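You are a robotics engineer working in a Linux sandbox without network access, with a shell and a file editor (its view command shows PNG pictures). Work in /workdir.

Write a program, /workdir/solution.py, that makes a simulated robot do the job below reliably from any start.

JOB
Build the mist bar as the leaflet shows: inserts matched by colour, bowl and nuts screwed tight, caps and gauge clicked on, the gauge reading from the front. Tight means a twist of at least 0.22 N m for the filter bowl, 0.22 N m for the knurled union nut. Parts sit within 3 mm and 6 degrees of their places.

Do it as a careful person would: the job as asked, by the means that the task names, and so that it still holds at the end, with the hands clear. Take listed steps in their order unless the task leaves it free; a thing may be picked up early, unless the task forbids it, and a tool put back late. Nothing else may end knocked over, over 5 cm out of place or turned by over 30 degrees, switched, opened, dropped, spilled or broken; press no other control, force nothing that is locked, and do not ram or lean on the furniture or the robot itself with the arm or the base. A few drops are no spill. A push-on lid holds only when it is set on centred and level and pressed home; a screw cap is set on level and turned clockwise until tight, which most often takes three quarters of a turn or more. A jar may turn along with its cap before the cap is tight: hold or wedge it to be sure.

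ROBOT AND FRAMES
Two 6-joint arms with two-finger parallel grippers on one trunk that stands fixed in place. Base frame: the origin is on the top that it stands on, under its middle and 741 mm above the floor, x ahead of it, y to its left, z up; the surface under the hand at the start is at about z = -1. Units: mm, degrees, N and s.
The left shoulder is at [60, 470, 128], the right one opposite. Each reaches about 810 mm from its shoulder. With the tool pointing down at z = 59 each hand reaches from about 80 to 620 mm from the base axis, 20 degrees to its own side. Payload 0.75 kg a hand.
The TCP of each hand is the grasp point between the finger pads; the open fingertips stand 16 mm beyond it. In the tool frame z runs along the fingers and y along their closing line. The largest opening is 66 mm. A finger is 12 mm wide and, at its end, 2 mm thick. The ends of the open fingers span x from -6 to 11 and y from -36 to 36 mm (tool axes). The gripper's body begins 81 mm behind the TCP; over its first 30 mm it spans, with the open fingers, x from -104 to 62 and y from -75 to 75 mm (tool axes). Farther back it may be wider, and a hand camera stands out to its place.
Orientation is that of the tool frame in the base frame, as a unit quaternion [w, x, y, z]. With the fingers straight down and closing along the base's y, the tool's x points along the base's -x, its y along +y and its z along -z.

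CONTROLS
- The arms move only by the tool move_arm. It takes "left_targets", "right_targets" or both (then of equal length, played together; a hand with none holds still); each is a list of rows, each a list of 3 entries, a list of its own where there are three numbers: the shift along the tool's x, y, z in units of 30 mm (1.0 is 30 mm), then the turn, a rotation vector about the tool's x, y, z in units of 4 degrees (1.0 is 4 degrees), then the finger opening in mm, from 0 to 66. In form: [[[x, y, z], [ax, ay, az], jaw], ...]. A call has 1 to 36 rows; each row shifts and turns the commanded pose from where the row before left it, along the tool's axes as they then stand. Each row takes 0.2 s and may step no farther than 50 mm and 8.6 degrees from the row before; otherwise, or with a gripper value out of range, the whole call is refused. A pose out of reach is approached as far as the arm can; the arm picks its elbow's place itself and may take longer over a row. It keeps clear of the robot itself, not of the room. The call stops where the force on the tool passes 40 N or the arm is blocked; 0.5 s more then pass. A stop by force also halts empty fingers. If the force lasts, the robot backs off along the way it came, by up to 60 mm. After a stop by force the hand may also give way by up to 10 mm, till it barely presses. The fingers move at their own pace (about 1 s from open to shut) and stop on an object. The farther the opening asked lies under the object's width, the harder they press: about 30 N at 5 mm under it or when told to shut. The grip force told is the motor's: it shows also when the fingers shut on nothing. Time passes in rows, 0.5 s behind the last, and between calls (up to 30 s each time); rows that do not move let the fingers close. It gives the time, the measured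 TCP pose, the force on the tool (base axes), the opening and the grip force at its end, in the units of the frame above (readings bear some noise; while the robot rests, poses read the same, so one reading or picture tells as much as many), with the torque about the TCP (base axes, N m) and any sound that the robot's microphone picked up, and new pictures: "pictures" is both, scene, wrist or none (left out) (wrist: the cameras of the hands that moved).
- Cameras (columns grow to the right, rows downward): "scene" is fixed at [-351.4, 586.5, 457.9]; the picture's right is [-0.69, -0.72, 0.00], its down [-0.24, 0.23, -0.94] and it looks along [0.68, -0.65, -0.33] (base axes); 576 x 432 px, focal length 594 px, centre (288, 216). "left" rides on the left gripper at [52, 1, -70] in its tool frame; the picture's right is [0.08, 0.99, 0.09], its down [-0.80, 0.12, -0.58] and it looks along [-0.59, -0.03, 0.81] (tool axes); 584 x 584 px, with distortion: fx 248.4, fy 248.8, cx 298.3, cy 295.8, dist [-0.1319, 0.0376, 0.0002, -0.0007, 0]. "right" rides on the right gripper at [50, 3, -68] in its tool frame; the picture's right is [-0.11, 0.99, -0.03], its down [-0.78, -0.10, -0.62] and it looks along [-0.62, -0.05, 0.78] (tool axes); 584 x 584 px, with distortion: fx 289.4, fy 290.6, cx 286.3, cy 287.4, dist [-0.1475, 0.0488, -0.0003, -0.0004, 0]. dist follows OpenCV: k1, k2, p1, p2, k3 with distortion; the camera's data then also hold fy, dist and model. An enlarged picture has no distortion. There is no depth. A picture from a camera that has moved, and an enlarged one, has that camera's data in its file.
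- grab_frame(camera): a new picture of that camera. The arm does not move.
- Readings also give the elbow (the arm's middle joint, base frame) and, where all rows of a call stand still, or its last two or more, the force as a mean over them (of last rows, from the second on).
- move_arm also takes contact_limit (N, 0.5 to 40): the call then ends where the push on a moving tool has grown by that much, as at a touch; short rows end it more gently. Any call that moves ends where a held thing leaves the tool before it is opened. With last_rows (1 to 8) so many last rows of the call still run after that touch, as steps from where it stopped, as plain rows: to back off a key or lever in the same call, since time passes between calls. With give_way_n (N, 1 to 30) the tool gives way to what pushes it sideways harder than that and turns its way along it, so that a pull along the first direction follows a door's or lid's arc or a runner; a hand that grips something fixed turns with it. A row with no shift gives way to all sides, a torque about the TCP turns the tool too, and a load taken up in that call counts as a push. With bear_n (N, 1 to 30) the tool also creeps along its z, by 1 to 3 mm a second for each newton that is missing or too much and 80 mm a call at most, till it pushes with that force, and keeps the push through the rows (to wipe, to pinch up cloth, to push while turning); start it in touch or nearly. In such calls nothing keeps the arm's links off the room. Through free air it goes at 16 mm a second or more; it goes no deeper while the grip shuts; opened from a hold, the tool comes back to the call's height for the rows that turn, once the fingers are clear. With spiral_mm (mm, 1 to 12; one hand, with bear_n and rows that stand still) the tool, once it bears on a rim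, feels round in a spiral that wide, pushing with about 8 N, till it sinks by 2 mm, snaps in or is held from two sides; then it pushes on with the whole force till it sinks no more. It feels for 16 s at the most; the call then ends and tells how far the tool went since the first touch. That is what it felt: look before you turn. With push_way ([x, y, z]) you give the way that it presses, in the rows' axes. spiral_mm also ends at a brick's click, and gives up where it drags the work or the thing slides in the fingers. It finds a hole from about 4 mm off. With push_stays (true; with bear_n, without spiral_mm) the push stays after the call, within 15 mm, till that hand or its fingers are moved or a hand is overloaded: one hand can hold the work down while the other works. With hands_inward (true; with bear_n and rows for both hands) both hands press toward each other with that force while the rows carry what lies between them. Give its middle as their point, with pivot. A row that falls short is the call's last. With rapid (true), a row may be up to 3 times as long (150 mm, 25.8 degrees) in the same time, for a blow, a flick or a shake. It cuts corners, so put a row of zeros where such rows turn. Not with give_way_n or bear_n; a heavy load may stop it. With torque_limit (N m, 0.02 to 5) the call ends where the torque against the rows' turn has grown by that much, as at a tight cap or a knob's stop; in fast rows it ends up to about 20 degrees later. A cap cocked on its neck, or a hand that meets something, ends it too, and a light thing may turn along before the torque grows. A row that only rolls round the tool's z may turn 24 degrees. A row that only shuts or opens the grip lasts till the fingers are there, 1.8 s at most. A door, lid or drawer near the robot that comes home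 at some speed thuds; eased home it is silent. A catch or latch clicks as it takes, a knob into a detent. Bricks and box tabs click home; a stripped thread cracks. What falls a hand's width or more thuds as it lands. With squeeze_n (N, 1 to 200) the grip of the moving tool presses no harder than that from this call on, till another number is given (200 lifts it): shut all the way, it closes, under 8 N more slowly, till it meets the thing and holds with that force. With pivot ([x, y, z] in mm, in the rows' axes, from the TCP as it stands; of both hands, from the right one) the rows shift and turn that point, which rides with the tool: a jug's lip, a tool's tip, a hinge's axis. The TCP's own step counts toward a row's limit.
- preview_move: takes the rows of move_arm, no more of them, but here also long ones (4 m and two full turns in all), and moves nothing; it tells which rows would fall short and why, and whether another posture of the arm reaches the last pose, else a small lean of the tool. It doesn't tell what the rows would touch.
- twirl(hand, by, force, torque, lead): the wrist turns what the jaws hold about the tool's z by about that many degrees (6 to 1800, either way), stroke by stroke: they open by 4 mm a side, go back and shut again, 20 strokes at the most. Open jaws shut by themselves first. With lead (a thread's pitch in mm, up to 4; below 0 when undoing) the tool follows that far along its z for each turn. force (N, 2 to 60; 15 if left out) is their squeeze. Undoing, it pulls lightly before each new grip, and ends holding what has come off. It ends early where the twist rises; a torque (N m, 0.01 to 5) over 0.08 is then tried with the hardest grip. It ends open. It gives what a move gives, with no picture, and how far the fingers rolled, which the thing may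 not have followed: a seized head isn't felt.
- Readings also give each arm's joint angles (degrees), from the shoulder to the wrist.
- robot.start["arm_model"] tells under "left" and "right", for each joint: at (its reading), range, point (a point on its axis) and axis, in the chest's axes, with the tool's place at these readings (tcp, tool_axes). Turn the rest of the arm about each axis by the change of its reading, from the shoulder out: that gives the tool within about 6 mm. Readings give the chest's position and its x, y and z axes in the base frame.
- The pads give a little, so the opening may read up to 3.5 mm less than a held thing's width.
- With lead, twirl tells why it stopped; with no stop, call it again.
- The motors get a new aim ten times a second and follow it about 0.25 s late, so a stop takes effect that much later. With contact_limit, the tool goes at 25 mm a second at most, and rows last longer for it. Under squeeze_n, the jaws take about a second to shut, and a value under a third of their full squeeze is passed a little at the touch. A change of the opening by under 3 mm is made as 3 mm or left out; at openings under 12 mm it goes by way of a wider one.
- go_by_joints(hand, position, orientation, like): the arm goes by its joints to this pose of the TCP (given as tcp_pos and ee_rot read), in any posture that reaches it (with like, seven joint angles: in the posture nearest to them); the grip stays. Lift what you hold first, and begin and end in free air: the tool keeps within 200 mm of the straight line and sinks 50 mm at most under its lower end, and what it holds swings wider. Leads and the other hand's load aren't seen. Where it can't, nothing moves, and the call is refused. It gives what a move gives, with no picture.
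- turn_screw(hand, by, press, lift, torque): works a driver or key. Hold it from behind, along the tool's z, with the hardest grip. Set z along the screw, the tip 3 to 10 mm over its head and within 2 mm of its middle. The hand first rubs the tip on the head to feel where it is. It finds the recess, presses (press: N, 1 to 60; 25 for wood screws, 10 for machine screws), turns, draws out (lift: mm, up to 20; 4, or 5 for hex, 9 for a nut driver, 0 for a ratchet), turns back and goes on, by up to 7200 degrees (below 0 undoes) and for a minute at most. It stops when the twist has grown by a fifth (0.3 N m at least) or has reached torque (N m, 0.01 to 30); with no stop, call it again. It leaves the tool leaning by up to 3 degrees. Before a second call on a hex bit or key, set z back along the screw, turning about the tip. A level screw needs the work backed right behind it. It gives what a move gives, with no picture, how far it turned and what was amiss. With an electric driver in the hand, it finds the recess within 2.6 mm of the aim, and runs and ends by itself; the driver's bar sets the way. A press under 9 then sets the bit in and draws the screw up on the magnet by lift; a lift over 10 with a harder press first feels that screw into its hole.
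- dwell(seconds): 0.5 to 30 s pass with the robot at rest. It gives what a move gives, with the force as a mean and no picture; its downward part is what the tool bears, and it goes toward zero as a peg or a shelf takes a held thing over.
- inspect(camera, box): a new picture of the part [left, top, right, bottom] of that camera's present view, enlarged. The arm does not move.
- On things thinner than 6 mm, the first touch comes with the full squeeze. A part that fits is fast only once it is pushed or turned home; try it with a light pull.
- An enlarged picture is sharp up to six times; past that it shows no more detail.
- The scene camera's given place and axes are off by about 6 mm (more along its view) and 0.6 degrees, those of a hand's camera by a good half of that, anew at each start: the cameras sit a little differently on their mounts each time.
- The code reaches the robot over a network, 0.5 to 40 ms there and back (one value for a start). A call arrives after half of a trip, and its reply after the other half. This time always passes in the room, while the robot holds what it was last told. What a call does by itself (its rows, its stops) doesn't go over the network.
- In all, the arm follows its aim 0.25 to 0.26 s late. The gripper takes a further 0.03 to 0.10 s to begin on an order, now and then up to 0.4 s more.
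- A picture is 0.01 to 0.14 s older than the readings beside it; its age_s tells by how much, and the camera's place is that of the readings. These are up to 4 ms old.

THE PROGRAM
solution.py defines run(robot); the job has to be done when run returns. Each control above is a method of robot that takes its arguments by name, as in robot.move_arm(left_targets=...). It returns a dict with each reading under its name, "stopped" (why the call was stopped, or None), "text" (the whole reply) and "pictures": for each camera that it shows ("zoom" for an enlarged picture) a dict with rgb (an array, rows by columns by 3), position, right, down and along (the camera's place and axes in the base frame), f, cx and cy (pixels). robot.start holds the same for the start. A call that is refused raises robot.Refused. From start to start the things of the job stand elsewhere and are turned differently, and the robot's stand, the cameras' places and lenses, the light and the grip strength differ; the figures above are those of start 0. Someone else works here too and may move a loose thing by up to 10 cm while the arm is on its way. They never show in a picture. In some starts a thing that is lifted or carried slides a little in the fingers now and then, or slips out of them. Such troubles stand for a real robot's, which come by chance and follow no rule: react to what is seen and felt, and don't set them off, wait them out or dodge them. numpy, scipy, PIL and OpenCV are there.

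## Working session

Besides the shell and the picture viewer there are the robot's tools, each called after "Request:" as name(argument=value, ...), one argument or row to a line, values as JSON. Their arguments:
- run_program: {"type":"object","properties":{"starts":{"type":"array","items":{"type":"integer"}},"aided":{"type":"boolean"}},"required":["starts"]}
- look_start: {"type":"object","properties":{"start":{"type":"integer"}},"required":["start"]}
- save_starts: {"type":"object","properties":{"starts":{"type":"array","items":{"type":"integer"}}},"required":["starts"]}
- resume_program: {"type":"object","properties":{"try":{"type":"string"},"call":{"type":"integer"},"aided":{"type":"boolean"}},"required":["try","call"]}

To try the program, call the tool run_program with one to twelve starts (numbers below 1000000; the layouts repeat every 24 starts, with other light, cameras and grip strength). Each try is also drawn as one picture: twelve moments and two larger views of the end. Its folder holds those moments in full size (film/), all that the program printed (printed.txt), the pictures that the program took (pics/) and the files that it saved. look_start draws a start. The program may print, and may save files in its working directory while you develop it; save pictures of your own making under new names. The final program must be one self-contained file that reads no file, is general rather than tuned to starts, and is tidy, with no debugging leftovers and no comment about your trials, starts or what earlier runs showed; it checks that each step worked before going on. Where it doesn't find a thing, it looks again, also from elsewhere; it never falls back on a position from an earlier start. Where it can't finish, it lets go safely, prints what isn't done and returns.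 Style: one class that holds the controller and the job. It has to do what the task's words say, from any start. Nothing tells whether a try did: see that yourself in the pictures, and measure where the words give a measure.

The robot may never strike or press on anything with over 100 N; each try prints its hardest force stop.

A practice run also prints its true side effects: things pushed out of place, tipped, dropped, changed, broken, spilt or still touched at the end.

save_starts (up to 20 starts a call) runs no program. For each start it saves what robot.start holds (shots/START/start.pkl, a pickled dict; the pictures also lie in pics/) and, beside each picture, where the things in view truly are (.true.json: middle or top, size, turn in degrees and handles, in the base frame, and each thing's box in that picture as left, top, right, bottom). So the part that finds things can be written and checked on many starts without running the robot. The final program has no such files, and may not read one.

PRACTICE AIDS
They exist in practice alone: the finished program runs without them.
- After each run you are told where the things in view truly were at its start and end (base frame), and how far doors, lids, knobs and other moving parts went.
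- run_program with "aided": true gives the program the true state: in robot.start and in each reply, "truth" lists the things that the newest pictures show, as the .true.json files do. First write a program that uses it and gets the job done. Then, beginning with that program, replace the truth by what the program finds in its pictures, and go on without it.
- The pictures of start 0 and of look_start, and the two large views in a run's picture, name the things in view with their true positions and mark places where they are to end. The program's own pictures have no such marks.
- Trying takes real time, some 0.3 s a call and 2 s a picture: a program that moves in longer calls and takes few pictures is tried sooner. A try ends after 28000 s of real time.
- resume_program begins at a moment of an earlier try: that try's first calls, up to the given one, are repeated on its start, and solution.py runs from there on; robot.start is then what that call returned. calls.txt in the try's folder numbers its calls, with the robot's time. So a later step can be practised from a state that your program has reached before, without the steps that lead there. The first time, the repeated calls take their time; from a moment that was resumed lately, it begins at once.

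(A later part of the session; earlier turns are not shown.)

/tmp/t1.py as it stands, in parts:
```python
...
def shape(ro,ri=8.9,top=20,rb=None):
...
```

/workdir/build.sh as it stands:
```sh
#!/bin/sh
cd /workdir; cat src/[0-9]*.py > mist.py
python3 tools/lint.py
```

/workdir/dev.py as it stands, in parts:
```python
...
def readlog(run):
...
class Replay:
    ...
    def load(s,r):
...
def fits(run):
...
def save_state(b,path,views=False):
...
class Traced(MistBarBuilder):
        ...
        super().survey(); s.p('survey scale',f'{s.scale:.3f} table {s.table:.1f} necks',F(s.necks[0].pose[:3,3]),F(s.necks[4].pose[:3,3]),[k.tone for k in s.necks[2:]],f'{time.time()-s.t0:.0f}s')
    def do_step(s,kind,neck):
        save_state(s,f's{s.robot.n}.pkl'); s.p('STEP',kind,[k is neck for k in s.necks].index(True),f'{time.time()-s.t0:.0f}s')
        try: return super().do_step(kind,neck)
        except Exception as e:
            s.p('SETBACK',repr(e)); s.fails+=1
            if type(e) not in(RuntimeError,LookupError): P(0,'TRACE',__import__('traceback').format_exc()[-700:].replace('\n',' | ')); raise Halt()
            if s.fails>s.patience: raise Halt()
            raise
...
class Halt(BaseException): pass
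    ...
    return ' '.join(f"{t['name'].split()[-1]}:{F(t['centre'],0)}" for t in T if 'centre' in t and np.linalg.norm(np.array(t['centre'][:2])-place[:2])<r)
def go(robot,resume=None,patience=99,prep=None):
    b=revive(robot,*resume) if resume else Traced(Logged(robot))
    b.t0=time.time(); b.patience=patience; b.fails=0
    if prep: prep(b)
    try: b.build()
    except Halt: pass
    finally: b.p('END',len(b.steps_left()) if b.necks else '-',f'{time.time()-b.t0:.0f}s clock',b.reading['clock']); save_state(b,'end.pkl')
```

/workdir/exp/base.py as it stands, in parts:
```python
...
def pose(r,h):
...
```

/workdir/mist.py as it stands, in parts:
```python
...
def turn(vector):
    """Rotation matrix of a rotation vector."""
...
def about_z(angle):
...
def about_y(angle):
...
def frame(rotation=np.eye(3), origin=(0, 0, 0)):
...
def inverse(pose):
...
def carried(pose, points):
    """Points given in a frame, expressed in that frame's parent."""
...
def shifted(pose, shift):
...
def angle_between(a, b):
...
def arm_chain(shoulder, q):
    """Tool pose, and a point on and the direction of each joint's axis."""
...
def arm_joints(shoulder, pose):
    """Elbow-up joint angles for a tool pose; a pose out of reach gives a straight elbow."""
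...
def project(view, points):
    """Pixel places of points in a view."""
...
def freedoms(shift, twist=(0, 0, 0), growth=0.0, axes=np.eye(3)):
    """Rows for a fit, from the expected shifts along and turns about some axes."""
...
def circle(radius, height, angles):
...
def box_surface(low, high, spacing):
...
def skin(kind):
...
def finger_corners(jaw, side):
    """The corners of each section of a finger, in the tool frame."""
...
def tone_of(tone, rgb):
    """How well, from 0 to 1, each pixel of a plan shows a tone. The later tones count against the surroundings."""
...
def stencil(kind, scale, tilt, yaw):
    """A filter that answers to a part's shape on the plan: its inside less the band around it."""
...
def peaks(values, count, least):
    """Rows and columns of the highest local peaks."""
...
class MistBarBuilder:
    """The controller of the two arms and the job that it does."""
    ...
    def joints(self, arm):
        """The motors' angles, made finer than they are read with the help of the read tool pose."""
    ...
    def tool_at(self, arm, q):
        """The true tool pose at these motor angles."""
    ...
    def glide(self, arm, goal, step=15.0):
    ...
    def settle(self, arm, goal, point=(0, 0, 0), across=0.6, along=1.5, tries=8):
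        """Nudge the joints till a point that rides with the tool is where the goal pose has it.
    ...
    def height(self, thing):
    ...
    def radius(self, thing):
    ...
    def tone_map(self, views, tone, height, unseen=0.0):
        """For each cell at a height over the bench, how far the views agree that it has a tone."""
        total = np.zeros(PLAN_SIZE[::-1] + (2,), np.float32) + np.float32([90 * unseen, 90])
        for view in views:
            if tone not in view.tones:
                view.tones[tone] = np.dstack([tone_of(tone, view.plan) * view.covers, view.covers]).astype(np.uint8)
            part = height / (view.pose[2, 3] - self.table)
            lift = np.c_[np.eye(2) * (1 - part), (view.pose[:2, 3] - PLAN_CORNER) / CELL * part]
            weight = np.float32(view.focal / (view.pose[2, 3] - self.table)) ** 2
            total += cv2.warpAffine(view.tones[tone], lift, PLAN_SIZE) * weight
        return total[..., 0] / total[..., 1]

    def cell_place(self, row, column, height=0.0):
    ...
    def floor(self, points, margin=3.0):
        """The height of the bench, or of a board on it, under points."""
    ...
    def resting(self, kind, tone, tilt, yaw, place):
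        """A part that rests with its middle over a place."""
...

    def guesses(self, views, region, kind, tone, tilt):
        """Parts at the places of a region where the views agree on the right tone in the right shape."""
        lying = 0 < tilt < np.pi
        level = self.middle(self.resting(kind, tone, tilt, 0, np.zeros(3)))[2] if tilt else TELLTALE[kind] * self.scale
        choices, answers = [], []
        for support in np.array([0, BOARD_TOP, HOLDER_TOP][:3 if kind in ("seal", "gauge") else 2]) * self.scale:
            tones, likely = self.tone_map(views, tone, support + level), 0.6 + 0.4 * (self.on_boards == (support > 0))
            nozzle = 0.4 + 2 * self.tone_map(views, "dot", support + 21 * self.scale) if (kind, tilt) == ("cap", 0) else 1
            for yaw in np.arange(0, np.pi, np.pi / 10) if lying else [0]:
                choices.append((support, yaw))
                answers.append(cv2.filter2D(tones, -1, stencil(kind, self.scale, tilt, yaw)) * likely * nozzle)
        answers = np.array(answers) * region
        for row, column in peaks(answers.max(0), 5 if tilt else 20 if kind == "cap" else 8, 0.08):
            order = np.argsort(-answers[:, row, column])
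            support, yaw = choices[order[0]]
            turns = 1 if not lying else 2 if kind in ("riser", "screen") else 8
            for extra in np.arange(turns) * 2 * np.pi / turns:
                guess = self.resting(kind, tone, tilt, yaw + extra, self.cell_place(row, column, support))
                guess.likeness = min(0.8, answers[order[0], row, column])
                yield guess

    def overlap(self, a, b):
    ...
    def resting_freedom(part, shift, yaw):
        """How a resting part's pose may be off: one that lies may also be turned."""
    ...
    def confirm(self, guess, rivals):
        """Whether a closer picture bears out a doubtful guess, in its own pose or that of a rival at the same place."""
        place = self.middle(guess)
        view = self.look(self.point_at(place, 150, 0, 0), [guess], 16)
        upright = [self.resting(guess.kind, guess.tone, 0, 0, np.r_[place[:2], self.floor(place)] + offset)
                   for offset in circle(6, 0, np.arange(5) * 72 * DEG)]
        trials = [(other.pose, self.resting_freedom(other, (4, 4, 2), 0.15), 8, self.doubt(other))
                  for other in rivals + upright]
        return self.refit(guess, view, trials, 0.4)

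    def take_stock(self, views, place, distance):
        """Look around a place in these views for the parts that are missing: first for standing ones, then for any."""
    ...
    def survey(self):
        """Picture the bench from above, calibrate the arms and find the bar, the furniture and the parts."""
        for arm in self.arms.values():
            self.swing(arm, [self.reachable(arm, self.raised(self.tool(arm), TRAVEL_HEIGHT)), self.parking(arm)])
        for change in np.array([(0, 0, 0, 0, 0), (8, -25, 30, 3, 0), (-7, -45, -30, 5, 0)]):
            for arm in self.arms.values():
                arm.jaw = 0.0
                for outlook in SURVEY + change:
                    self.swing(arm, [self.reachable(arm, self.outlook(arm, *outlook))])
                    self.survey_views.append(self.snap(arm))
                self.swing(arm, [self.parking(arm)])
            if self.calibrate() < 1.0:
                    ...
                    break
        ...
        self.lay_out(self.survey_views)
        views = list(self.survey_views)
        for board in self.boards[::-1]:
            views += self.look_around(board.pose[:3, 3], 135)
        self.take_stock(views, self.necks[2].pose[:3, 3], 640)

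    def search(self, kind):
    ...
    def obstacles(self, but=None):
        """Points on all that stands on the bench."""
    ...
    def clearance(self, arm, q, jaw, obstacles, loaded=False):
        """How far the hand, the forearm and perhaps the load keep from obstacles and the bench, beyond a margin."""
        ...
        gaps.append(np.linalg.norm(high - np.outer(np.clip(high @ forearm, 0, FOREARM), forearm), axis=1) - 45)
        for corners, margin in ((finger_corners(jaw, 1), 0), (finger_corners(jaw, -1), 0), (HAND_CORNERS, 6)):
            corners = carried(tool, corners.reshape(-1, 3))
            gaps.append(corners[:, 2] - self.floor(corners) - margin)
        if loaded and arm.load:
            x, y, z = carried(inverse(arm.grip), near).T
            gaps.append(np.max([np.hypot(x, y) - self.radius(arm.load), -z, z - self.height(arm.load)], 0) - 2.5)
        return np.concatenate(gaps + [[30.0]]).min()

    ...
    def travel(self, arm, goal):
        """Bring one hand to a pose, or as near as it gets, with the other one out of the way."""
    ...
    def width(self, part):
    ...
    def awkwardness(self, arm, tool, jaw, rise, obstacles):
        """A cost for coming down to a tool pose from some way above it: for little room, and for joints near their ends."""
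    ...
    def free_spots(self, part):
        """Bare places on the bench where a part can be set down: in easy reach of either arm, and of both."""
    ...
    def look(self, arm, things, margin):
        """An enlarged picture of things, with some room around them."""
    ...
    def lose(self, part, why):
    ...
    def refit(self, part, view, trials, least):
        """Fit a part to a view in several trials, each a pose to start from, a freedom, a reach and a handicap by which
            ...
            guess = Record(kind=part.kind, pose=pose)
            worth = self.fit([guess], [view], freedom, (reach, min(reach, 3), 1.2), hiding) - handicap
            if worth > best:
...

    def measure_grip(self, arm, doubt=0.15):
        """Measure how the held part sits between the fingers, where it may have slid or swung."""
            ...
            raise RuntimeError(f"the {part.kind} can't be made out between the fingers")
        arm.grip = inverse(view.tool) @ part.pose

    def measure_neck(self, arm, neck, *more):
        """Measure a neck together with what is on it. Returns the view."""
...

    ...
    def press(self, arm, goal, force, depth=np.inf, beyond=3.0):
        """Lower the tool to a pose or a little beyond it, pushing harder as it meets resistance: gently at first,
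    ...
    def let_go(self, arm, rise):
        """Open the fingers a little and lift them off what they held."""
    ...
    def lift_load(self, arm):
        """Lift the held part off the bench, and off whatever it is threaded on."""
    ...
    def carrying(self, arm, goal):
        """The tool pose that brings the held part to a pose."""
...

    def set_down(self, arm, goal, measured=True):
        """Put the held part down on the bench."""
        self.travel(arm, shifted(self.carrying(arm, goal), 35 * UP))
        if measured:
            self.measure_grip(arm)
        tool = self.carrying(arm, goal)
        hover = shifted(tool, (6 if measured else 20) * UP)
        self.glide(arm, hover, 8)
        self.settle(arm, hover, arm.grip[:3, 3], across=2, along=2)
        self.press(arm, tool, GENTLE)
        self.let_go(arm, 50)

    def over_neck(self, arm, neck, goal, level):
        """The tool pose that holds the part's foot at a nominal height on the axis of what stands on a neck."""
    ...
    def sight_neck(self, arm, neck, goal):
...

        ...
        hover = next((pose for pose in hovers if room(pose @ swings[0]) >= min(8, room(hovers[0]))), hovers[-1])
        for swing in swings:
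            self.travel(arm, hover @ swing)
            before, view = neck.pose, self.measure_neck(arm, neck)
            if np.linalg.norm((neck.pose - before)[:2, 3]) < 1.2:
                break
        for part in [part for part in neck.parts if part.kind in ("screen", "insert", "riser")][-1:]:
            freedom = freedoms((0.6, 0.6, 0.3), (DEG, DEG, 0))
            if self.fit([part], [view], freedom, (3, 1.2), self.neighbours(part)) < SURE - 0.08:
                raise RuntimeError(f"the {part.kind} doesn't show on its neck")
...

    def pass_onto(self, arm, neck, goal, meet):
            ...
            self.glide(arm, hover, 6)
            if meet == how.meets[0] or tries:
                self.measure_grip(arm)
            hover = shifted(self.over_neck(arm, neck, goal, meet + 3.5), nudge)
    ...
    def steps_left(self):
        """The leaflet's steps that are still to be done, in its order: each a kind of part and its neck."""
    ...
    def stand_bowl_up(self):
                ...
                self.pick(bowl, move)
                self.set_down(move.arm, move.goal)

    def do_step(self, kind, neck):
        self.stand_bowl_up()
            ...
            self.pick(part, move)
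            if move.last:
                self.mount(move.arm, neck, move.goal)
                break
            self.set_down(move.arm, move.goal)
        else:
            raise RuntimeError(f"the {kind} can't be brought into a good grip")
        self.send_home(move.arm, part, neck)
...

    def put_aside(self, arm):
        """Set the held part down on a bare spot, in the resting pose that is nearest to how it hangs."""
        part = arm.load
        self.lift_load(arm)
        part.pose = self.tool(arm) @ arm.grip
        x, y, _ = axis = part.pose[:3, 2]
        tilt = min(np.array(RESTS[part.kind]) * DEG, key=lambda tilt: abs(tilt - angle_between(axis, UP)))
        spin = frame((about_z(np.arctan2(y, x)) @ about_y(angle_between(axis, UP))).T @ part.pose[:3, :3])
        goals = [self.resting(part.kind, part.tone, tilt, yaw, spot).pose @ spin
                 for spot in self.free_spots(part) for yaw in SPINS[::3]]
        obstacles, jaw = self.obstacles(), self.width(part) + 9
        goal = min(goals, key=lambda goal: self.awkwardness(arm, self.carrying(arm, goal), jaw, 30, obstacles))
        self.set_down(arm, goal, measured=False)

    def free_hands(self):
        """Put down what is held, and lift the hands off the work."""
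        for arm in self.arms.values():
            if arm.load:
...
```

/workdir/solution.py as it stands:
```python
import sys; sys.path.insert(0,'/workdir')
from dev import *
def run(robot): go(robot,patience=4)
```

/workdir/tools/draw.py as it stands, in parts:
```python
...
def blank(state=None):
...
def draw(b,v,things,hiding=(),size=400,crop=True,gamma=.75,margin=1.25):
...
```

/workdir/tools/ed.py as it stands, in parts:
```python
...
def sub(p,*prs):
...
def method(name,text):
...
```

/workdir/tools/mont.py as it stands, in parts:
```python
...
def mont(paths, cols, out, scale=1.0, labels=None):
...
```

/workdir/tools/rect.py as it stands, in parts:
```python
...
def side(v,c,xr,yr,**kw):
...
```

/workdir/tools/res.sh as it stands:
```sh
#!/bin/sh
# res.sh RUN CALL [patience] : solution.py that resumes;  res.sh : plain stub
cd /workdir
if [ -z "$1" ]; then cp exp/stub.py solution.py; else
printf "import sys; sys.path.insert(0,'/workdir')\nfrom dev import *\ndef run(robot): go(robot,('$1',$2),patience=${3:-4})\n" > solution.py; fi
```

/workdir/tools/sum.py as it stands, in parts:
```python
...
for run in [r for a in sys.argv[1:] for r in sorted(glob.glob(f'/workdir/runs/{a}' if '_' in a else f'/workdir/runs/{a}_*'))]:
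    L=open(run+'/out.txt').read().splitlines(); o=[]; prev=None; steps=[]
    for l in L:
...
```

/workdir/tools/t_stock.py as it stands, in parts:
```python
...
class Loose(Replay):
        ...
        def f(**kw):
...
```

View /workdir/viz/m.png

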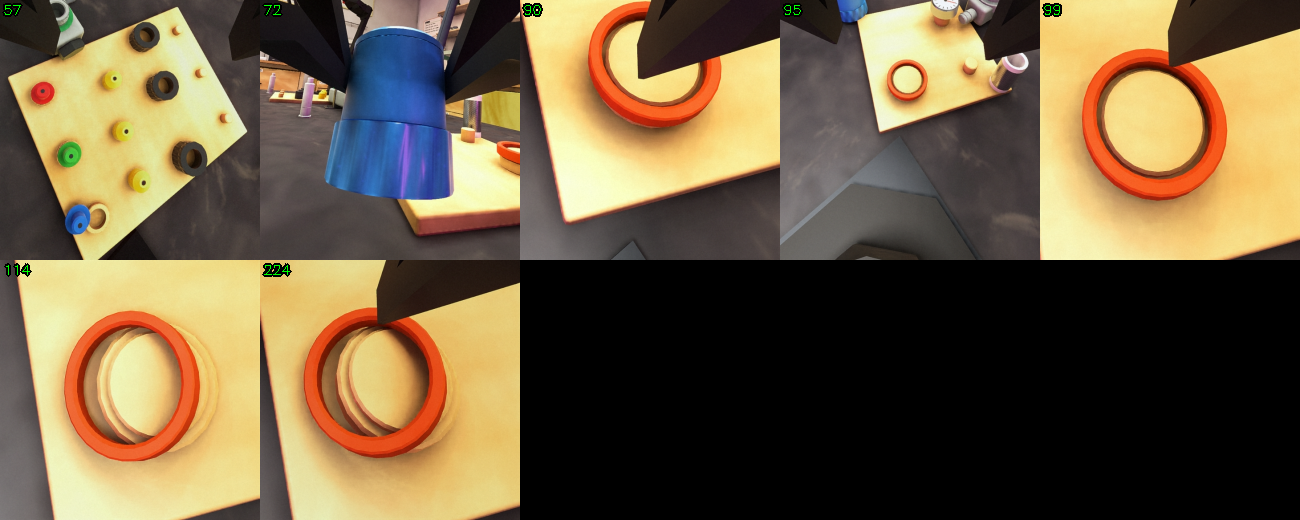

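```bash
cd /workdir && cat > /tmp/a.py <<'EOF'
import sys; sys.path.insert(0,'/workdir/tools')
from label import *
from mont import mont
run='046_start41'; b=blank(f'/workdir/runs/{run}/s61.pkl'); ims=[];lab=[]
for r in fits(run):
    if r.n in (70,72,90) and r.n not in map(int,lab):
        v=r.load(); im=np.ascontiguousarray(v.rgb[...,::-1])
        for bd in b.boards:
            C=carried(bd.pose,box_surface(np.r_[-bd.size/2,10.7],np.r_[bd.size/2,10.7],4)); L=carried(inverse(bd.pose),C); C=C[(np.abs(L[:,:2])>bd.size/2-1).any(1)]
            for p in project(v,C): cv2.circle(im,tuple(p.astype(int)),2,(0,255,0),-1)
        for t in b.parts:
            if t.kind in('seal','gauge','screen'):
                for p in project(v,carried(t.pose,skin(t.kind)*b.scale)): cv2.circle(im,tuple(p.astype(int).clip(-999,999)),1,(255,255,0),-1)
        ims.append(cv2.resize(im[::-1,::-1],(420,420))); lab.append(str(r.n))
mont(ims,3,'/workdir/viz/m.png',1,lab)
L={n:(name,kw,r) for n,name,kw,r in readlog('/workdir/runs/'+run)}; a=b.arms['left']; bowl=[p for p in b.parts if p.kind=='bowl'][0]
g=[r for r in fits(run) if r.n==70][0]; grip=inverse(g.view.tool)@g.things[0].pose
for n,p in ((71,69),(89,88)):
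    b.reading=L[p][2]; q=b.joints(a); T=arm_chain(a.shoulder,q)[0]; o=[]
    for s,t,j in L[n][1]['left_targets']:
        T=T@frame(turn(np.array(t)*4*DEG),np.array(s)*30); q=arm_joints(a.shoulder,T); X=b.tool_at(a,q)
        o.append(f"{F(X[:3,3],0)} c{b.clearance(a,q,j or 47,b.obstacles(but=bowl)):.0f} q{F(q[3:]/DEG,0)}"+(f" z{carried(X@grip,skin('bowl')*b.scale)[:,2].min():.0f}" if n==71 else ''))
    print(n,' | '.join(o[::2]))
print(b.boards[1].corners[::2])
EOF
python3 /tmp/a.py
```

```text
71 287,352,74 c30 q46,48,87 z44 | 291,361,69 c30 q38,53,91 z36 | 292,369,60 c30 q28,59,97 z21 | 292,369,53 c25 q17,65,103 z6 | 293,361,47 c18 q7,72,110 z-5 | 300,348,46 c15 q-4,78,116 z-11 | 315,334,48 c16 q-14,84,122 z-11 | 337,323,53 c30 q-24,90,128 z-5 | 365,317,62 c30 q-33,96,134 z7 | 391,319,71 c30 q-41,100,138 z20 | 396,320,73 c30 q-42,101,139 z22
89 392,320,78 c30 q-50,109,143 | 392,319,135 c30 q-52,114,136 | 368,309,145 c30 q-48,111,125 | 345,302,145 c30 q-43,108,113 | 323,300,145 c30 q-38,105,100 | 301,301,145 c30 q-32,101,87 | 281,305,143 c30 q-27,97,74 | 263,313,142 c30 q-21,93,60 | 248,323,141 c30 q-15,89,46 | 237,334,140 c30 q-9,85,31 | 230,346,139 c30 q-3,81,16 | 228,354,112 c30 q2,73,5 | 225,356,76 c30 q2,65,5
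[[314.92 178.26  -4.4 ]
 [136.98 216.08  -4.4 ]
 [352.74 356.2   -4.4 ]
 [174.8  394.02  -4.4 ]]
```

View /workdir/viz/m.png

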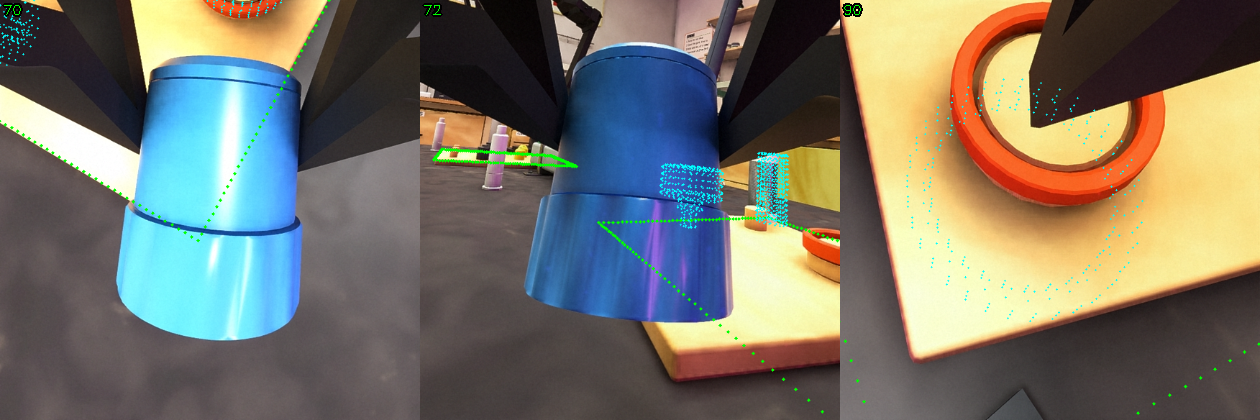

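```bash
cd /workdir && grep -E "^(125[89]|12[67][0-9]|128[0-9]) " runs/046_start31/out.txt | cut -c1-140; python3 tools/calls.py 046_start31 1259-1268; grep -E "^(37[5-9]|3[89][0-9]) " runs/046_start39/out.txt | cut -c1-140; python3 tools/calls.py 046_start39 376-383;  grep -E "^(6[7-9]|7[0-9]) " runs/046_start36/out.txt | cut -c1-140; python3 tools/calls.py 046_start36 68-73; grep -A12 "def freedoms" src/10_math.py;  python3 tools/pics.py 046_start31 260 1260-1262 1272 1274; cp viz/m.png viz/m2.png; python3 tools/pics.py 046_start39 260 57 377 386 388 392; python3 -c "
import cv2,numpy as np
a,b=cv2.imread('viz/m2.png'),cv2.imread('viz/m.png'); w=max(a.shape[1],b.shape[1]); p=lambda x:np.pad(x,((0,0),(0,w-x.shape[1]),(0,0))); cv2.imwrite('viz/m.png',np.vstack([p(a),p(b)]))"
```

```text
1258   fitted cap 0.70 d 0.3,-0.3,0.1 r 0.1,0.2 at 182.7,-59.7,121.7 #0 [0.70,0.69]
1258 STEP gauge 1 1661s
1258   plan left 0  0s
1261   locate gauge 0.56 d -0.0,-0.1,0.4 r 0.0,0.0 at 329.2,281.7,-1.1 
1261   locate gauge 0.33 d -6.2,0.2,-5.9 r 0.0,0.0 at 331.6,276.0,42.7 
1261   needle True -49.3 off 55.2
1261   plan left 0  0s
1263   locate gauge 0.61 d -0.6,-0.2,-0.5 r 0.0,0.0 at 329.8,281.7,-0.6 
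1263   locate gauge 0.34 d -6.5,0.2,-6.8 r 0.0,0.0 at 335.6,282.9,43.2 
1263   needle True 0.0 off 55.2
1267   shut -2.3 33.0
1268   ! stopped in row 9 (left hand): the held thing left the tool; the commanded pose is now the  None
1268 SETBACK RuntimeError('the gauge slipped out of the fingers')
1270 recovered []
1270 STEP gauge 1 1676s
1276 stock 1 missing [] ['gauge 330,281,17 t0']
1276   plan left 0  0s
1278   locate gauge 0.56 d -0.0,-0.1,-0.9 r 0.0,0.0 at 329.5,281.1,-0.9 
1278   locate gauge 0.34 d -6.2,0.1,-7.3 r 0.0,0.0 at 331.9,275.4,43.1 
1278   needle True -51.3 off 54.0
1278   plan left 0  0s
1280   locate gauge 0.60 d -0.3,-0.1,0.2 r 0.0,0.0 at 329.8,281.0,-1.0 
1280   locate gauge 0.34 d -6.3,0.1,-6.2 r 0.0,0.0 at 335.8,281.6,42.9 
1280   needle True -0.1 off 54.0
1287   shut -2.0 32.6
1289   needle True -0.3 off 54.1
1289   grip gauge 0.61 d 0.7,-0.5,-0.3 r 0.3,0.6 at 328.7,281.2,44.0 #0 [0.61,0.62,0.62]
1259 r 17 cmd 53.8,-442.9,143.3 jaw 33.8 | tip 317.2,-472.9,319.3 lean -1.1,0.8 F 8,0,4 o 34.4 0.0  
1260 l 14 cmd -122.5,-171.5,-249.4 jaw 66.0 | tip 329.1,283.4,80.3 lean -0.0,0.4 F 0,0,3 o 66.0 0.0  
1262 l 15 cmd 4.7,4.6,11.3 jaw 66.0 | tip 331.2,281.2,81.4 lean -0.0,-0.0 F -0,-1,-3 o 66.0 0.1  
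1264 l 3 cmd 0.0,0.0,0.0 jaw 61.5 | tip 331.0,280.9,81.4 lean -0.1,-0.2 F -1,0,-2 o 62.0 0.1  
1265 l 6 cmd -6.1,3.5,-41.0 jaw 61.5 | tip 329.6,282.0,50.2 lean -0.3,0.0 F 0,-0,4 o 62.0 0.1  
1266 l 7 cmd 0.1,0.3,-23.5 jaw 61.5 | tip 330.4,281.9,27.4 lean 0.1,0.1 F 0,0,4 o 62.0 0.0  
1267 l 1 cmd 0.0,0.0,0.0 jaw 0.0 | tip 330.4,281.9,27.0 lean 0.1,0.1 F -1,0,4 o 37.2 33.0  
1268 l 9 cmd 6.3,-5.3,58.8 jaw 0.0 | tip 330.1,280.8,71.5 lean -0.1,0.3 F 1,-1,0 o 0.0 26.0  stopped in row 9 (left hand): the held thing left the tool; 
375   fitted insert 0.59 d 0.0,-0.0,-0.2 r 0.0,-0.5 at 275.8,-67.5,53.6 #0 [0.59,0.59]
375 STEP insert 4 625s
375   plan right 0  0s
377   locate insert 0.50 d 0.9,0.2,-1.3 r 0.0,0.0 at 337.6,-262.7,11.0 
377   locate insert 0.36 d 0.7,0.2,1.9 r 0.0,0.0 at 337.8,-262.6,36.2 
382   shut -12.0 5.7
382 SETBACK RuntimeError("the insert isn't felt between the fingers")
384 recovered []
384 STEP insert 4 632s
390 stock 1 missing [] ['insert 335,-292,24 t0']
390   plan right 0  0s
392   locate insert 0.50 d 0.8,0.1,-1.0 r 0.0,0.0 at 334.6,-292.7,10.8 
392   locate insert 0.37 d 0.6,0.1,2.0 r 0.0,0.0 at 334.8,-292.6,36.2 
396   shut -1.0 21.0
398   grip insert 0.57 d 1.2,0.3,0.2 r 0.2,-0.1 at 333.7,-292.6,55.7 #0 [0.57,0.58,0.57]
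376 r 12 cmd -12.7,-215.6,-25.8 jaw 42.0 | tip 338.6,-263.2,86.7 lean -0.2,0.1 F 1,0,4 o 41.8 0.2  
378 r 3 cmd 0.0,0.0,0.0 jaw 34.0 | tip 338.6,-263.2,85.8 lean -0.3,0.0 F -0,-0,3 o 33.9 0.2  
379 r 6 cmd -2.4,0.6,-41.1 jaw 34.0 | tip 337.8,-261.5,46.0 lean -0.3,-0.0 F 2,2,4 o 33.9 0.1  
380 r 5 cmd 0.4,-1.3,-12.1 jaw 34.0 | tip 338.1,-261.4,33.3 lean -0.1,0.1 F 1,0,3 o 33.9 0.0  
381 r 1 cmd 2.7,0.4,11.3 jaw 34.0 | tip 337.6,-262.5,33.5 lean 0.1,0.2 F 7,6,-3 o 33.9 0.0  
382 r 1 cmd 0.0,0.0,0.0 jaw 0.0 | tip 337.7,-263.0,33.4 lean 0.2,0.2 F 7,5,-1 o 0.0 5.7  
383 r 3 cmd 0.0,0.0,0.0 jaw 14.0 | tip 337.8,-263.0,33.6 lean 0.2,0.3 F 3,2,-3 o 14.1 0.1  
67   confirm cap 0.58 d 0.1,-0.1,0.7 r 0.0,0.0 at 227.9,117.7,2.0 #1 [0.57,0.58,0.57 0.57]
67 stock 16 missing [] ['bowl 79,-269,26 t92']
67 survey scale 0.982 table -5.5 necks 94.8,-160.9,-4.3 154.3,79.9,-4.3 ['blue', 'red', 'green'] 310s
67 STEP seal 0 310s
67   plan right 60 236,-156,-5 9s
70   locate bowl 0.58 d -0.0,-0.6,-0.1 r -0.0,1.1 at 61.1,-291.9,28.3 
70   locate bowl 0.23 d 3.3,-0.6,1.7 r -0.1,7.2 at 96.2,-249.4,24.3 
73   unsettled reach_down 1.0,-0.2,5.7 0.6,0.6,0.6 F 4,0,23
73 SETBACK RuntimeError('the fingers are held up on their way down')
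74 recovered []
74 STEP seal 0 344s
74   plan right 60 236,-156,-5 11s
76   locate bowl 0.56 d 0.4,-11.7,-2.0 r 0.7,0.5 at 71.2,-299.5,28.3 
76   locate bowl 0.20 d 2.0,-11.8,-1.0 r -0.0,9.7 at 106.3,-254.7,23.2 
76   plan right 60 236,-156,-5 12s
78   locate bowl 0.55 d 0.2,0.5,-0.1 r 0.0,-0.0 at 70.8,-299.3,28.5 
78   locate bowl 0.21 d 3.5,0.4,1.6 r -0.6,8.6 at 104.6,-255.8,24.5 
68 l 15 cmd -160.3,355.6,174.2 jaw 66.0 | tip 318.0,469.5,320.7 lean -0.2,-1.0 F 0,0,-7 o 66.0 0.1  
69 r 15 cmd -387.1,32.2,-224.7 jaw 66.0 | tip 86.7,-265.1,75.7 lean -19.2,-24.5 F 1,1,5 o 66.0 0.1  
71 r 3 cmd 0.0,0.0,0.0 jaw 66.0 | tip 86.6,-265.1,75.7 lean -19.2,-24.5 F 2,2,4 o 66.0 0.1  
72 r 5 cmd -2.0,1.8,-29.7 jaw 66.0 | tip 85.1,-263.6,46.3 lean -19.8,-24.8 F 1,2,4 o 66.0 0.0  
73 r 7 cmd -0.9,1.0,-23.7 jaw 66.0 | tip 85.9,-263.2,27.9 lean -20.3,-24.3 F 4,0,23 o 65.1 0.1  
def freedoms(shift, twist=(0, 0, 0), growth=0.0, axes=np.eye(3)):
    """Rows for a fit, from the expected shifts along and turns about some axes."""
    sizes = np.r_[shift, twist, growth]
    return np.diag(sizes)[sizes > 0] @ block_diag(axes[:3, :3].T, axes[:3, :3].T, 1)
```

View /workdir/viz/m.png

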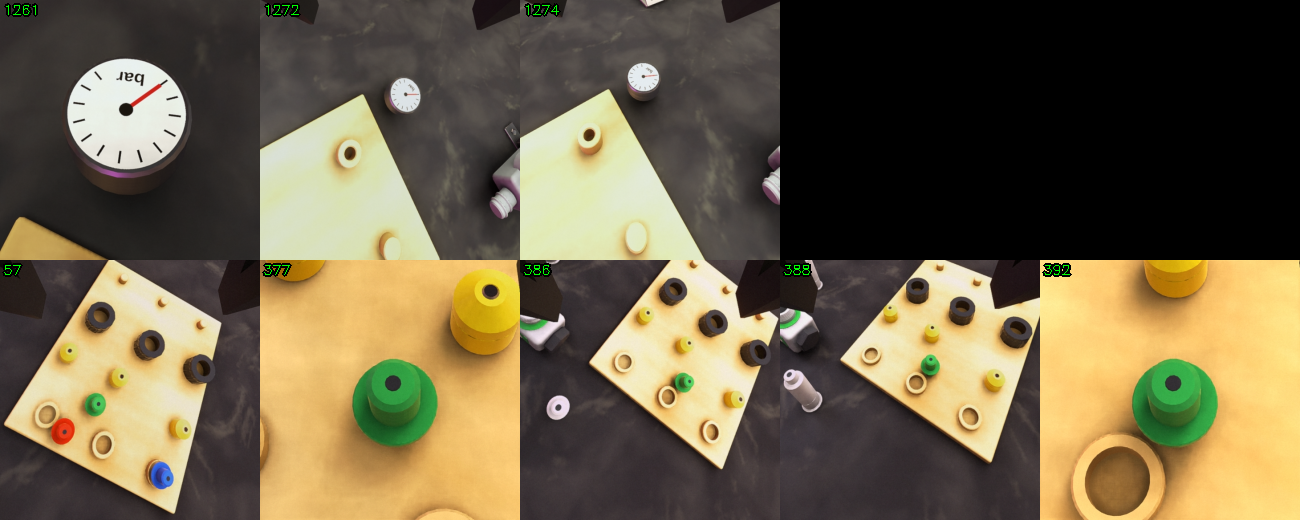

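```bash
cd /workdir && python3 - <<'EOF'
import sys; sys.path.insert(0,'/workdir/tools')
from ed import *
sub('70',("""        for corners, margin in ((finger_corners(jaw, 1), 0), (finger_corners(jaw, -1), 0), (HAND_CORNERS, 6)):
            corners = carried(tool, corners.reshape(-1, 3))
            gaps.append(corners[:, 2] - self.floor(corners) - margin)
        if loaded and arm.load:
            x, y, z = carried(inverse(arm.grip), near).T
            gaps.append(np.max([np.hypot(x, y) - self.radius(arm.load), -z, z - self.height(arm.load)], 0) - 2.5)
""","""        outlines = [(finger_corners(jaw, 1), 0), (finger_corners(jaw, -1), 0), (HAND_CORNERS, 6)]
        if loaded and arm.load:
            x, y, z = carried(inverse(arm.grip), near).T
            gaps.append(np.max([np.hypot(x, y) - self.radius(arm.load), -z, z - self.height(arm.load)], 0) - 2.5)
            outlines.append((carried(arm.grip, skin(arm.load.kind) * self.scale), HOLDER_TOP - BOARD_TOP))
        for corners, margin in outlines:
            corners = carried(tool, corners.reshape(-1, 3))
            gaps.append(corners[:, 2] - self.floor(corners) - margin)
"""))
method('put_aside','''
    def put_aside(self, arm):
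        """Set the held part down on a bare spot: standing if the grip allows that, else as it can rest."""
        part = arm.load
        self.lift_load(arm)
        part.pose = self.tool(arm) @ arm.grip
        hang = angle_between(part.pose[:3, 2], UP)
        spin = frame((about_z(np.arctan2(*part.pose[1::-1, 2])) @ about_y(hang)).T @ part.pose[:3, :3])
        obstacles, best = self.obstacles(), Record(cost=np.inf)
        for tilt, yaw, spot in product(np.array(RESTS[part.kind]) * DEG, SPINS[::3], self.free_spots(part)):
            goal = self.resting(part.kind, part.tone, tilt, yaw, spot).pose @ spin
            cost = self.awkwardness(arm, self.carrying(arm, goal), self.width(part) + 9, 30, obstacles)
            cost = min(cost + 40 * (tilt > 0), 300) + abs(tilt - hang)
            if cost < best.cost:
                best = Record(cost=cost, goal=goal)
        self.set_down(arm, best.goal, measured=False)
''')
method('set_down','''
    def set_down(self, arm, goal, measured=True):
        """Put the held part down on the bench."""
        self.travel(arm, shifted(self.carrying(arm, goal), 35 * UP))
        if measured:
            self.check_grip(arm)
        tool = self.carrying(arm, goal)
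        hover = shifted(tool, (6 if measured else 20) * UP)
        self.glide(arm, hover, 8)
        self.settle(arm, hover, arm.grip[:3, 3], across=2, along=2)
        self.press(arm, tool, GENTLE)
        self.let_go(arm, 50)
''')
sub('80',('''    def measure_neck(self, arm, neck, *more):''','''    def check_grip(self, arm):
        """Measure the grip anew on the way, and see that it is still the one for which the way was planned."""
        before = arm.grip
        self.measure_grip(arm)
        if angle_between(arm.grip[:3, 2], before[:3, 2]) > 10 * DEG:
            raise RuntimeError(f"the {arm.load.kind} has swung between the fingers")

    def measure_neck(self, arm, neck, *more):'''),
('''        self.measure_grip(arm)
        if angle_between(self.carrying(arm, goal)[:3, 2], hover[:3, 2]) > 12 * DEG:
            raise RuntimeError(f"the {arm.load.kind} has swung between the fingers")
''','''        self.check_grip(arm)
'''),("""            if meet == how.meets[0] or tries:
                self.measure_grip(arm)""","""            if meet == how.meets[0] or tries:
                self.check_grip(arm)"""))
EOF
grep -n "measure_grip\|check_grip" src/*; grep -h " grip " runs/04[356]_*/out.txt | awk '{split($8,a,","); if (a[1]^2+a[2]^2>25) print}' | cut -c1-120
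```

```text
src/80_handle.py:92:    def measure_grip(self, arm, doubt=0.15):
src/80_handle.py:109:    def check_grip(self, arm):
src/80_handle.py:112:        self.measure_grip(arm)
src/80_handle.py:262:        self.measure_grip(arm, doubt=1)
src/80_handle.py:272:            self.check_grip(arm)
src/80_handle.py:305:        self.check_grip(arm)
src/80_handle.py:322:                self.check_grip(arm)
1034   grip cap 0.65 d -0.0,-0.1,-0.3 r -0.5,-6.1 at 275.4,-4.0,143.5 #1 [0.39,0.65,0.64]
1254   grip gauge 0.43 d 2.6,-0.1,-2.3 r 1.2,33.9 at 288.1,97.1,62.7 #6 [0.08,0.09,0.06 0.43]
72   grip bowl 0.50 d 1.1,-0.1,-3.1 r 0.5,16.1 at 399.2,321.1,33.2 #2 [0.08,0.43,0.50]
```

```bash
cd /workdir && python3 - <<'EOF'
import sys; sys.path.insert(0,'/workdir/tools')
from ed import *
sub('80',('''    def check_grip(self, arm):
        """Measure the grip anew on the way, and see that it is still the one for which the way was planned."""
        before = arm.grip
        self.measure_grip(arm)
        if angle_between(arm.grip[:3, 2], before[:3, 2]) > 10 * DEG:
            raise RuntimeError(f"the {arm.load.kind} has swung between the fingers")

''',''),('check_grip','measure_grip'),
('''        arm.grip = inverse(view.tool) @ part.pose
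''','''        before, arm.grip = arm.grip, inverse(view.tool) @ part.pose
        if angle_between(arm.grip[:3, 2], before[:3, 2]) > 11 * DEG:
            raise RuntimeError(f"the {part.kind} has swung between the fingers")
'''),
('''        for swing in swings:
            self.travel(arm, hover @ swing)
            before, view = neck.pose, self.measure_neck(arm, neck)
            if np.linalg.norm((neck.pose - before)[:2, 3]) < 1.2:
                break
''','''        for swing in swings:
            self.travel(arm, hover @ swing)
            before, view = neck.pose, self.measure_neck(arm, neck)
            if view.shows_neck and np.linalg.norm((neck.pose - before)[:2, 3]) < 1.2:
                break
        if not view.shows_neck:
            raise RuntimeError(f"the {neck.kind} doesn't look as it should")
'''))
method('measure_neck','''
    def measure_neck(self, arm, neck, *more):
        """Measure a neck together with what is on it. Returns the view, which notes whether they showed."""
        stack = [neck, *neck.parts, *more]
        view, guesses = self.look(arm, stack, 8), [Record(kind=thing.kind, pose=thing.pose) for thing in stack]
        view.shows_neck = self.fit(guesses, [view], freedoms((1.5, 1.5, 0.5)), (5, 3, 1.5)) > SURE - 0.1
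        for thing, guess in zip(stack, guesses) if view.shows_neck else ():
            thing.pose = guess.pose
        return view
''')
method('locate','''
    def leaning(self, part):
        """Trials for a part that may lean on something, to any side."""
        middle, freedom = frame(part.pose[:3, :3], self.middle(part)), freedoms((4, 4, 4), (0.1, 0.1, 0), axes=part.pose)
        return [(middle @ frame(turn(tilt)) @ inverse(middle) @ part.pose, freedom, 10, 0.14)
                for tilt in circle(18 * DEG, 0, np.arange(6) * np.pi / 3)]

    def locate(self, arm, part):
        """Measure a loose part from close by, trying it both ways round."""
        middle, flipped = frame(origin=self.middle(part)), part.pose @ frame(about_y(np.pi), UP * self.height(part))
        if abs(part.pose[2, 2]) < 0.1:
            flipped = middle @ frame(about_z(np.pi)) @ inverse(middle) @ part.pose
        freedom = self.resting_freedom(part, (5, 5, 2), 0.12)
        trials = [(part.pose, freedom, 10, 0), (flipped, freedom, 10, 0.03)][:1 if part.kind in ("seal", "screen") else 2]
        if not self.refit(part, self.look(arm, [part], 14), trials + self.leaning(part), SURE):
            self.lose(part, "isn't where it was seen")
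''')
sub('80',("(reach, min(reach, 3), 1.2)","(reach, min(reach, 3.5), 1.3)"))
sub('60',("return self.refit(guess, view, trials, 0.4)","return self.refit(guess, view, trials + self.leaning(guess), 0.4)"),
("""                view.tones[tone] = np.dstack([tone_of(tone, view.plan) * view.covers, view.covers]).astype(np.uint8)
""","""                view.tones[tone] = (tone_of(tone, view.plan) * view.covers).astype(np.uint8)
"""),("cv2.warpAffine(view.tones[tone], lift, PLAN_SIZE)","cv2.warpAffine(cv2.merge([view.tones[tone], view.covers]), lift, PLAN_SIZE)"),
("""        self.take_stock(views, self.necks[2].pose[:3, 3], 640)
""","""        self.take_stock(views, self.necks[2].pose[:3, 3], 640)
"""),("""        views = list(self.survey_views)
""","""        views, self.survey_views, self.matches = self.survey_views, [], {}
"""))
method('guesses','''
    def guesses(self, views, region, kind, tone, tilt):
        """Parts at the places of a region where the views agree on the right tone in the right shape."""
        lying = 0 < tilt < np.pi
        level = self.middle(self.resting(kind, tone, tilt, 0, np.zeros(3)))[2] if tilt else TELLTALE[kind] * self.scale
        best, choices = np.zeros(region.shape), np.zeros(region.shape + (2,))
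        for support in np.array([0, BOARD_TOP, HOLDER_TOP][:3 if kind in ("seal", "gauge") else 2]) * self.scale:
            tones = self.tone_map(views, tone, support + level)
            likely = region * (0.6 + 0.4 * (self.on_boards == (support > 0)))
            if (kind, tilt) == ("cap", 0):
                likely *= 0.4 + 2 * self.tone_map(views, "dot", support + 21 * self.scale)
            for yaw in np.arange(0, np.pi, np.pi / 10) if lying else [0]:
                answer = cv2.filter2D(tones, -1, stencil(kind, self.scale, tilt, yaw)) * likely
                choices[answer > best], best = (support, yaw), np.maximum(best, answer)
        turns = 1 if not lying else 2 if kind in ("riser", "screen") else 8
        for cell, extra in product(peaks(best, 5 if tilt else 20 if kind == "cap" else 8, 0.08), range(turns)):
            support, yaw = choices[cell]
            guess = self.resting(kind, tone, tilt, yaw + extra * 2 * np.pi / turns, self.cell_place(*cell, support))
            guess.likeness = min(0.8, best[cell])
            yield guess
''')
sub('90',("""                self.set_down(move.arm, move.goal)

    def do_step""","""                if move.last:
                    self.put_aside(move.arm)
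                else:
                    self.set_down(move.arm, move.goal)

    def do_step"""))
EOF
python3 tools/t_mem.py 046_start37 | tail -5; cat > /tmp/a.py <<'EOF'
import sys; sys.path.insert(0,'/workdir/tools')
from label import *
from mont import mont
run='046_start41'; b=blank(f'/workdir/runs/{run}/s106.pkl'); ims=[];lab=[]
for r in fits(run):
    if r.n in (99,114,224,249):
        v=r.load(); t=r.things[0]; S=[]; f=MistBarBuilder.fit
        b.fit=lambda *a:S.append(f(b,*a)) or S[-1]
        ok=b.refit(t,v,[(t.pose,b.resting_freedom(t,(5,5,2),.12),10,0)]+b.leaning(t),.4); print(r.n,ok,F(S,2),F(b.middle(t)),F(t.pose[:3,2]/DEG))
        ims.append(draw(b,v,[t],[],size=300,margin=1.3)); lab.append(str(r.n))
mont(ims,4,'/workdir/viz/m.png',1,lab)
EOF
python3 /tmp/a.py
```

```text
confirm cap [ 145.55 -231.09   12.24] 0
confirm bowl [383.96 464.87  14.84] 0
confirm riser [-250.02 -142.83   18.4 ] 0
take_stock rss 312 peak 330 22s
[('seal', '295,357,13'), ('screen', '163,114,4'), ('bowl', '384,465,15'), ('insert', '82,-277,16'), ('insert', '117,-158,16'), ('insert', '99,-217,16'), ('riser', '-250,-143,18'), ('riser', '362,-218,26'), ('riser', '418,-171,27'), ('nut', '234,-203,11'), ('nut', '205,-314,11'), ('nut', '217,-262,11'), ('cap', '146,-231,12'), ('cap', '172,-161,12'), ('cap', '158,-288,12'), ('gauge', '334,243,28')]
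99 True 0.68 222.7,315.2,20.5 0.0,0.0,57.3
114 True 0.31,0.32,0.36,0.74 228.7,323.5,19.2 12.5,17.2,53.2
224 True 0.24,0.31,0.49,0.71 229.3,323.8,19.0 12.5,16.9,53.3
249 True 0.31,0.31,0.36,0.75 228.5,323.7,18.9 12.6,17.0,53.3
```

View /workdir/viz/m.png

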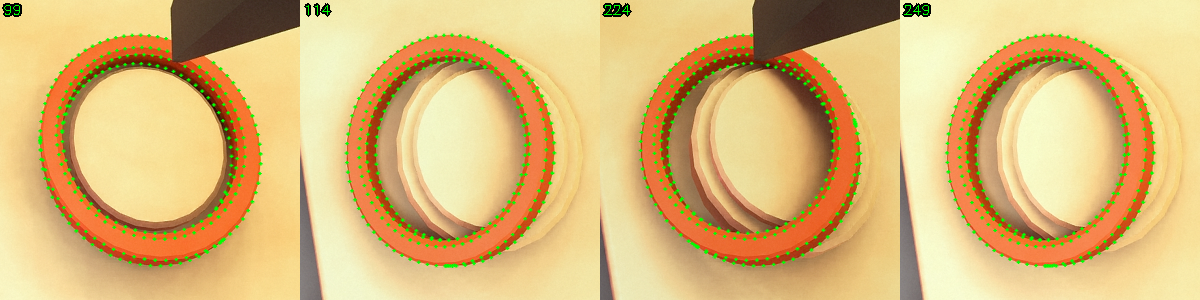

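```bash
cd /workdir && python3 - <<'EOF'
import sys; sys.path.insert(0,'/workdir/tools')
from ed import *
sub('dev.py',("    def do_step(s,kind,neck):\n","    until=0\n    def do_step(s,kind,neck):\n        if len(s.steps_left())<=s.until: save_state(s,f's{s.robot.n}.pkl'); raise Halt()\n"),
("def go(robot,resume=None,patience=99,prep=None):","def go(robot,resume=None,patience=99,prep=None,until=0):"),("    if prep: prep(b)\n","    b.until=until\n    if prep: prep(b)\n"))
sub('tools/res.sh',("patience=${3:-4})","patience=${3:-4},until=${4:-0})"))
sub('tools/sum.py',("    L=open(run+'/out.txt')","    if not glob.glob(run+'/out.txt'): print('==',run,'NO LOG'); continue\n    L=open(run+'/out.txt')"))
EOF
tools/res.sh 046_start41 106 3 14; cat solution.py
```

```text
import sys; sys.path.insert(0,'/workdir')
from dev import *
def run(robot): go(robot,('046_start41',106),patience=3,until=14)
```

Request:
resume_program(
  try="046_start41",
  call=106,
)

```text
start 41: the program ran to its end; ended at 342 s after 99 calls; force stops 0; side effects: the hand isn't clear of mb screen; picture: runs/047_start41/film.png
truly, at the start (base frame, mm): filter seal middle [198.0, 341.0, 18.0], turned 122.0 degrees; filter screen middle [141.0, 229.0, 35.0], turned -72.0 degrees; riser tube middle [334.0, -6.0, 30.0], turned 140.0 degrees; flow insert middle [168.0, -197.0, 18.0], turned -50.0 degrees; riser tube middle [351.0, -438.0, 30.0], turned 0.0 degrees; flow insert middle [157.0, -260.0, 18.0], turned -22.0 degrees; riser tube middle [137.0, -98.0, 30.0], turned -144.0 degrees; filter bowl middle [290.0, 358.0, 29.0], turned -168.0 degrees; pressure gauge middle [266.0, 238.0, 32.0], turned -2.0 degrees; knurled union nut middle [297.0, -210.0, 14.0], turned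 -6.0 degrees; mist cap middle [233.0, -229.0, 15.0], turned -76.0 degrees; knurled union nut middle [277.0, -270.0, 14.0], turned -152.0 degrees; mist cap middle [210.0, -279.0, 15.0], turned 24.0 degrees; knurled union nut middle [252.0, -349.0, 14.0], turned 176.0 degrees; mist cap middle [195.0, -326.0, 15.0], turned 90.0 degrees; leaflet middle [564.0, -5.0, 117.0], turned -92.0 degrees
truly, at the end (base frame, mm): filter seal middle [230.0, 128.0, 51.0], turned -17.0 degrees; filter screen middle [230.0, 128.0, 78.0], turned -70.0 degrees; flow insert middle [133.0, -309.0, 18.0], turned 16.0 degrees; riser tube middle [334.0, -6.0, 30.0], turned 140.0 degrees; flow insert middle [168.0, -197.0, 18.0], turned -50.0 degrees; riser tube middle [351.0, -438.0, 30.0], turned 0.0 degrees; flow insert middle [157.0, -260.0, 18.0], turned -22.0 degrees; riser tube middle [137.0, -98.0, 30.0], turned -144.0 degrees; filter bowl middle [376.0, 313.0, 30.0], turned 53.0 degrees; pressure gauge middle [261.0, 206.0, 32.0], turned -12.0 degrees; knurled union nut middle [297.0, -210.0, 14.0], turned -6.0 degrees; mist cap middle [233.0, -229.0, 15.0], turned -76.0 degrees; knurled union nut middle [277.0, -270.0, 14.0], turned -152.0 degrees; mist cap middle [210.0, -279.0, 15.0], turned 24.0 degrees; knurled union nut middle [252.0, -349.0, 14.0], turned 176.0 degrees; mist cap middle [195.0, -326.0, 15.0], turned 90.0 degrees
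```

```bash
cd /workdir && python3 tools/sum.py 047; tools/res.sh; cat solution.py
```

```text
== 047_start41 sea0@106 scr0@162
   112 stock 1 ['seal 229,324,20 t0']; 114 locate sea 0.67 d-0.6,-0.4,1.0 r21.7,-1.7 #2; 164 locate scr 0.45 d-8.9,-8.5,-0.2 r0.0,0.0 #0; 205 END 14 108s clock 342.1
import sys; sys.path.insert(0,'/workdir')
from dev import *
def run(robot): go(robot,patience=4)
```

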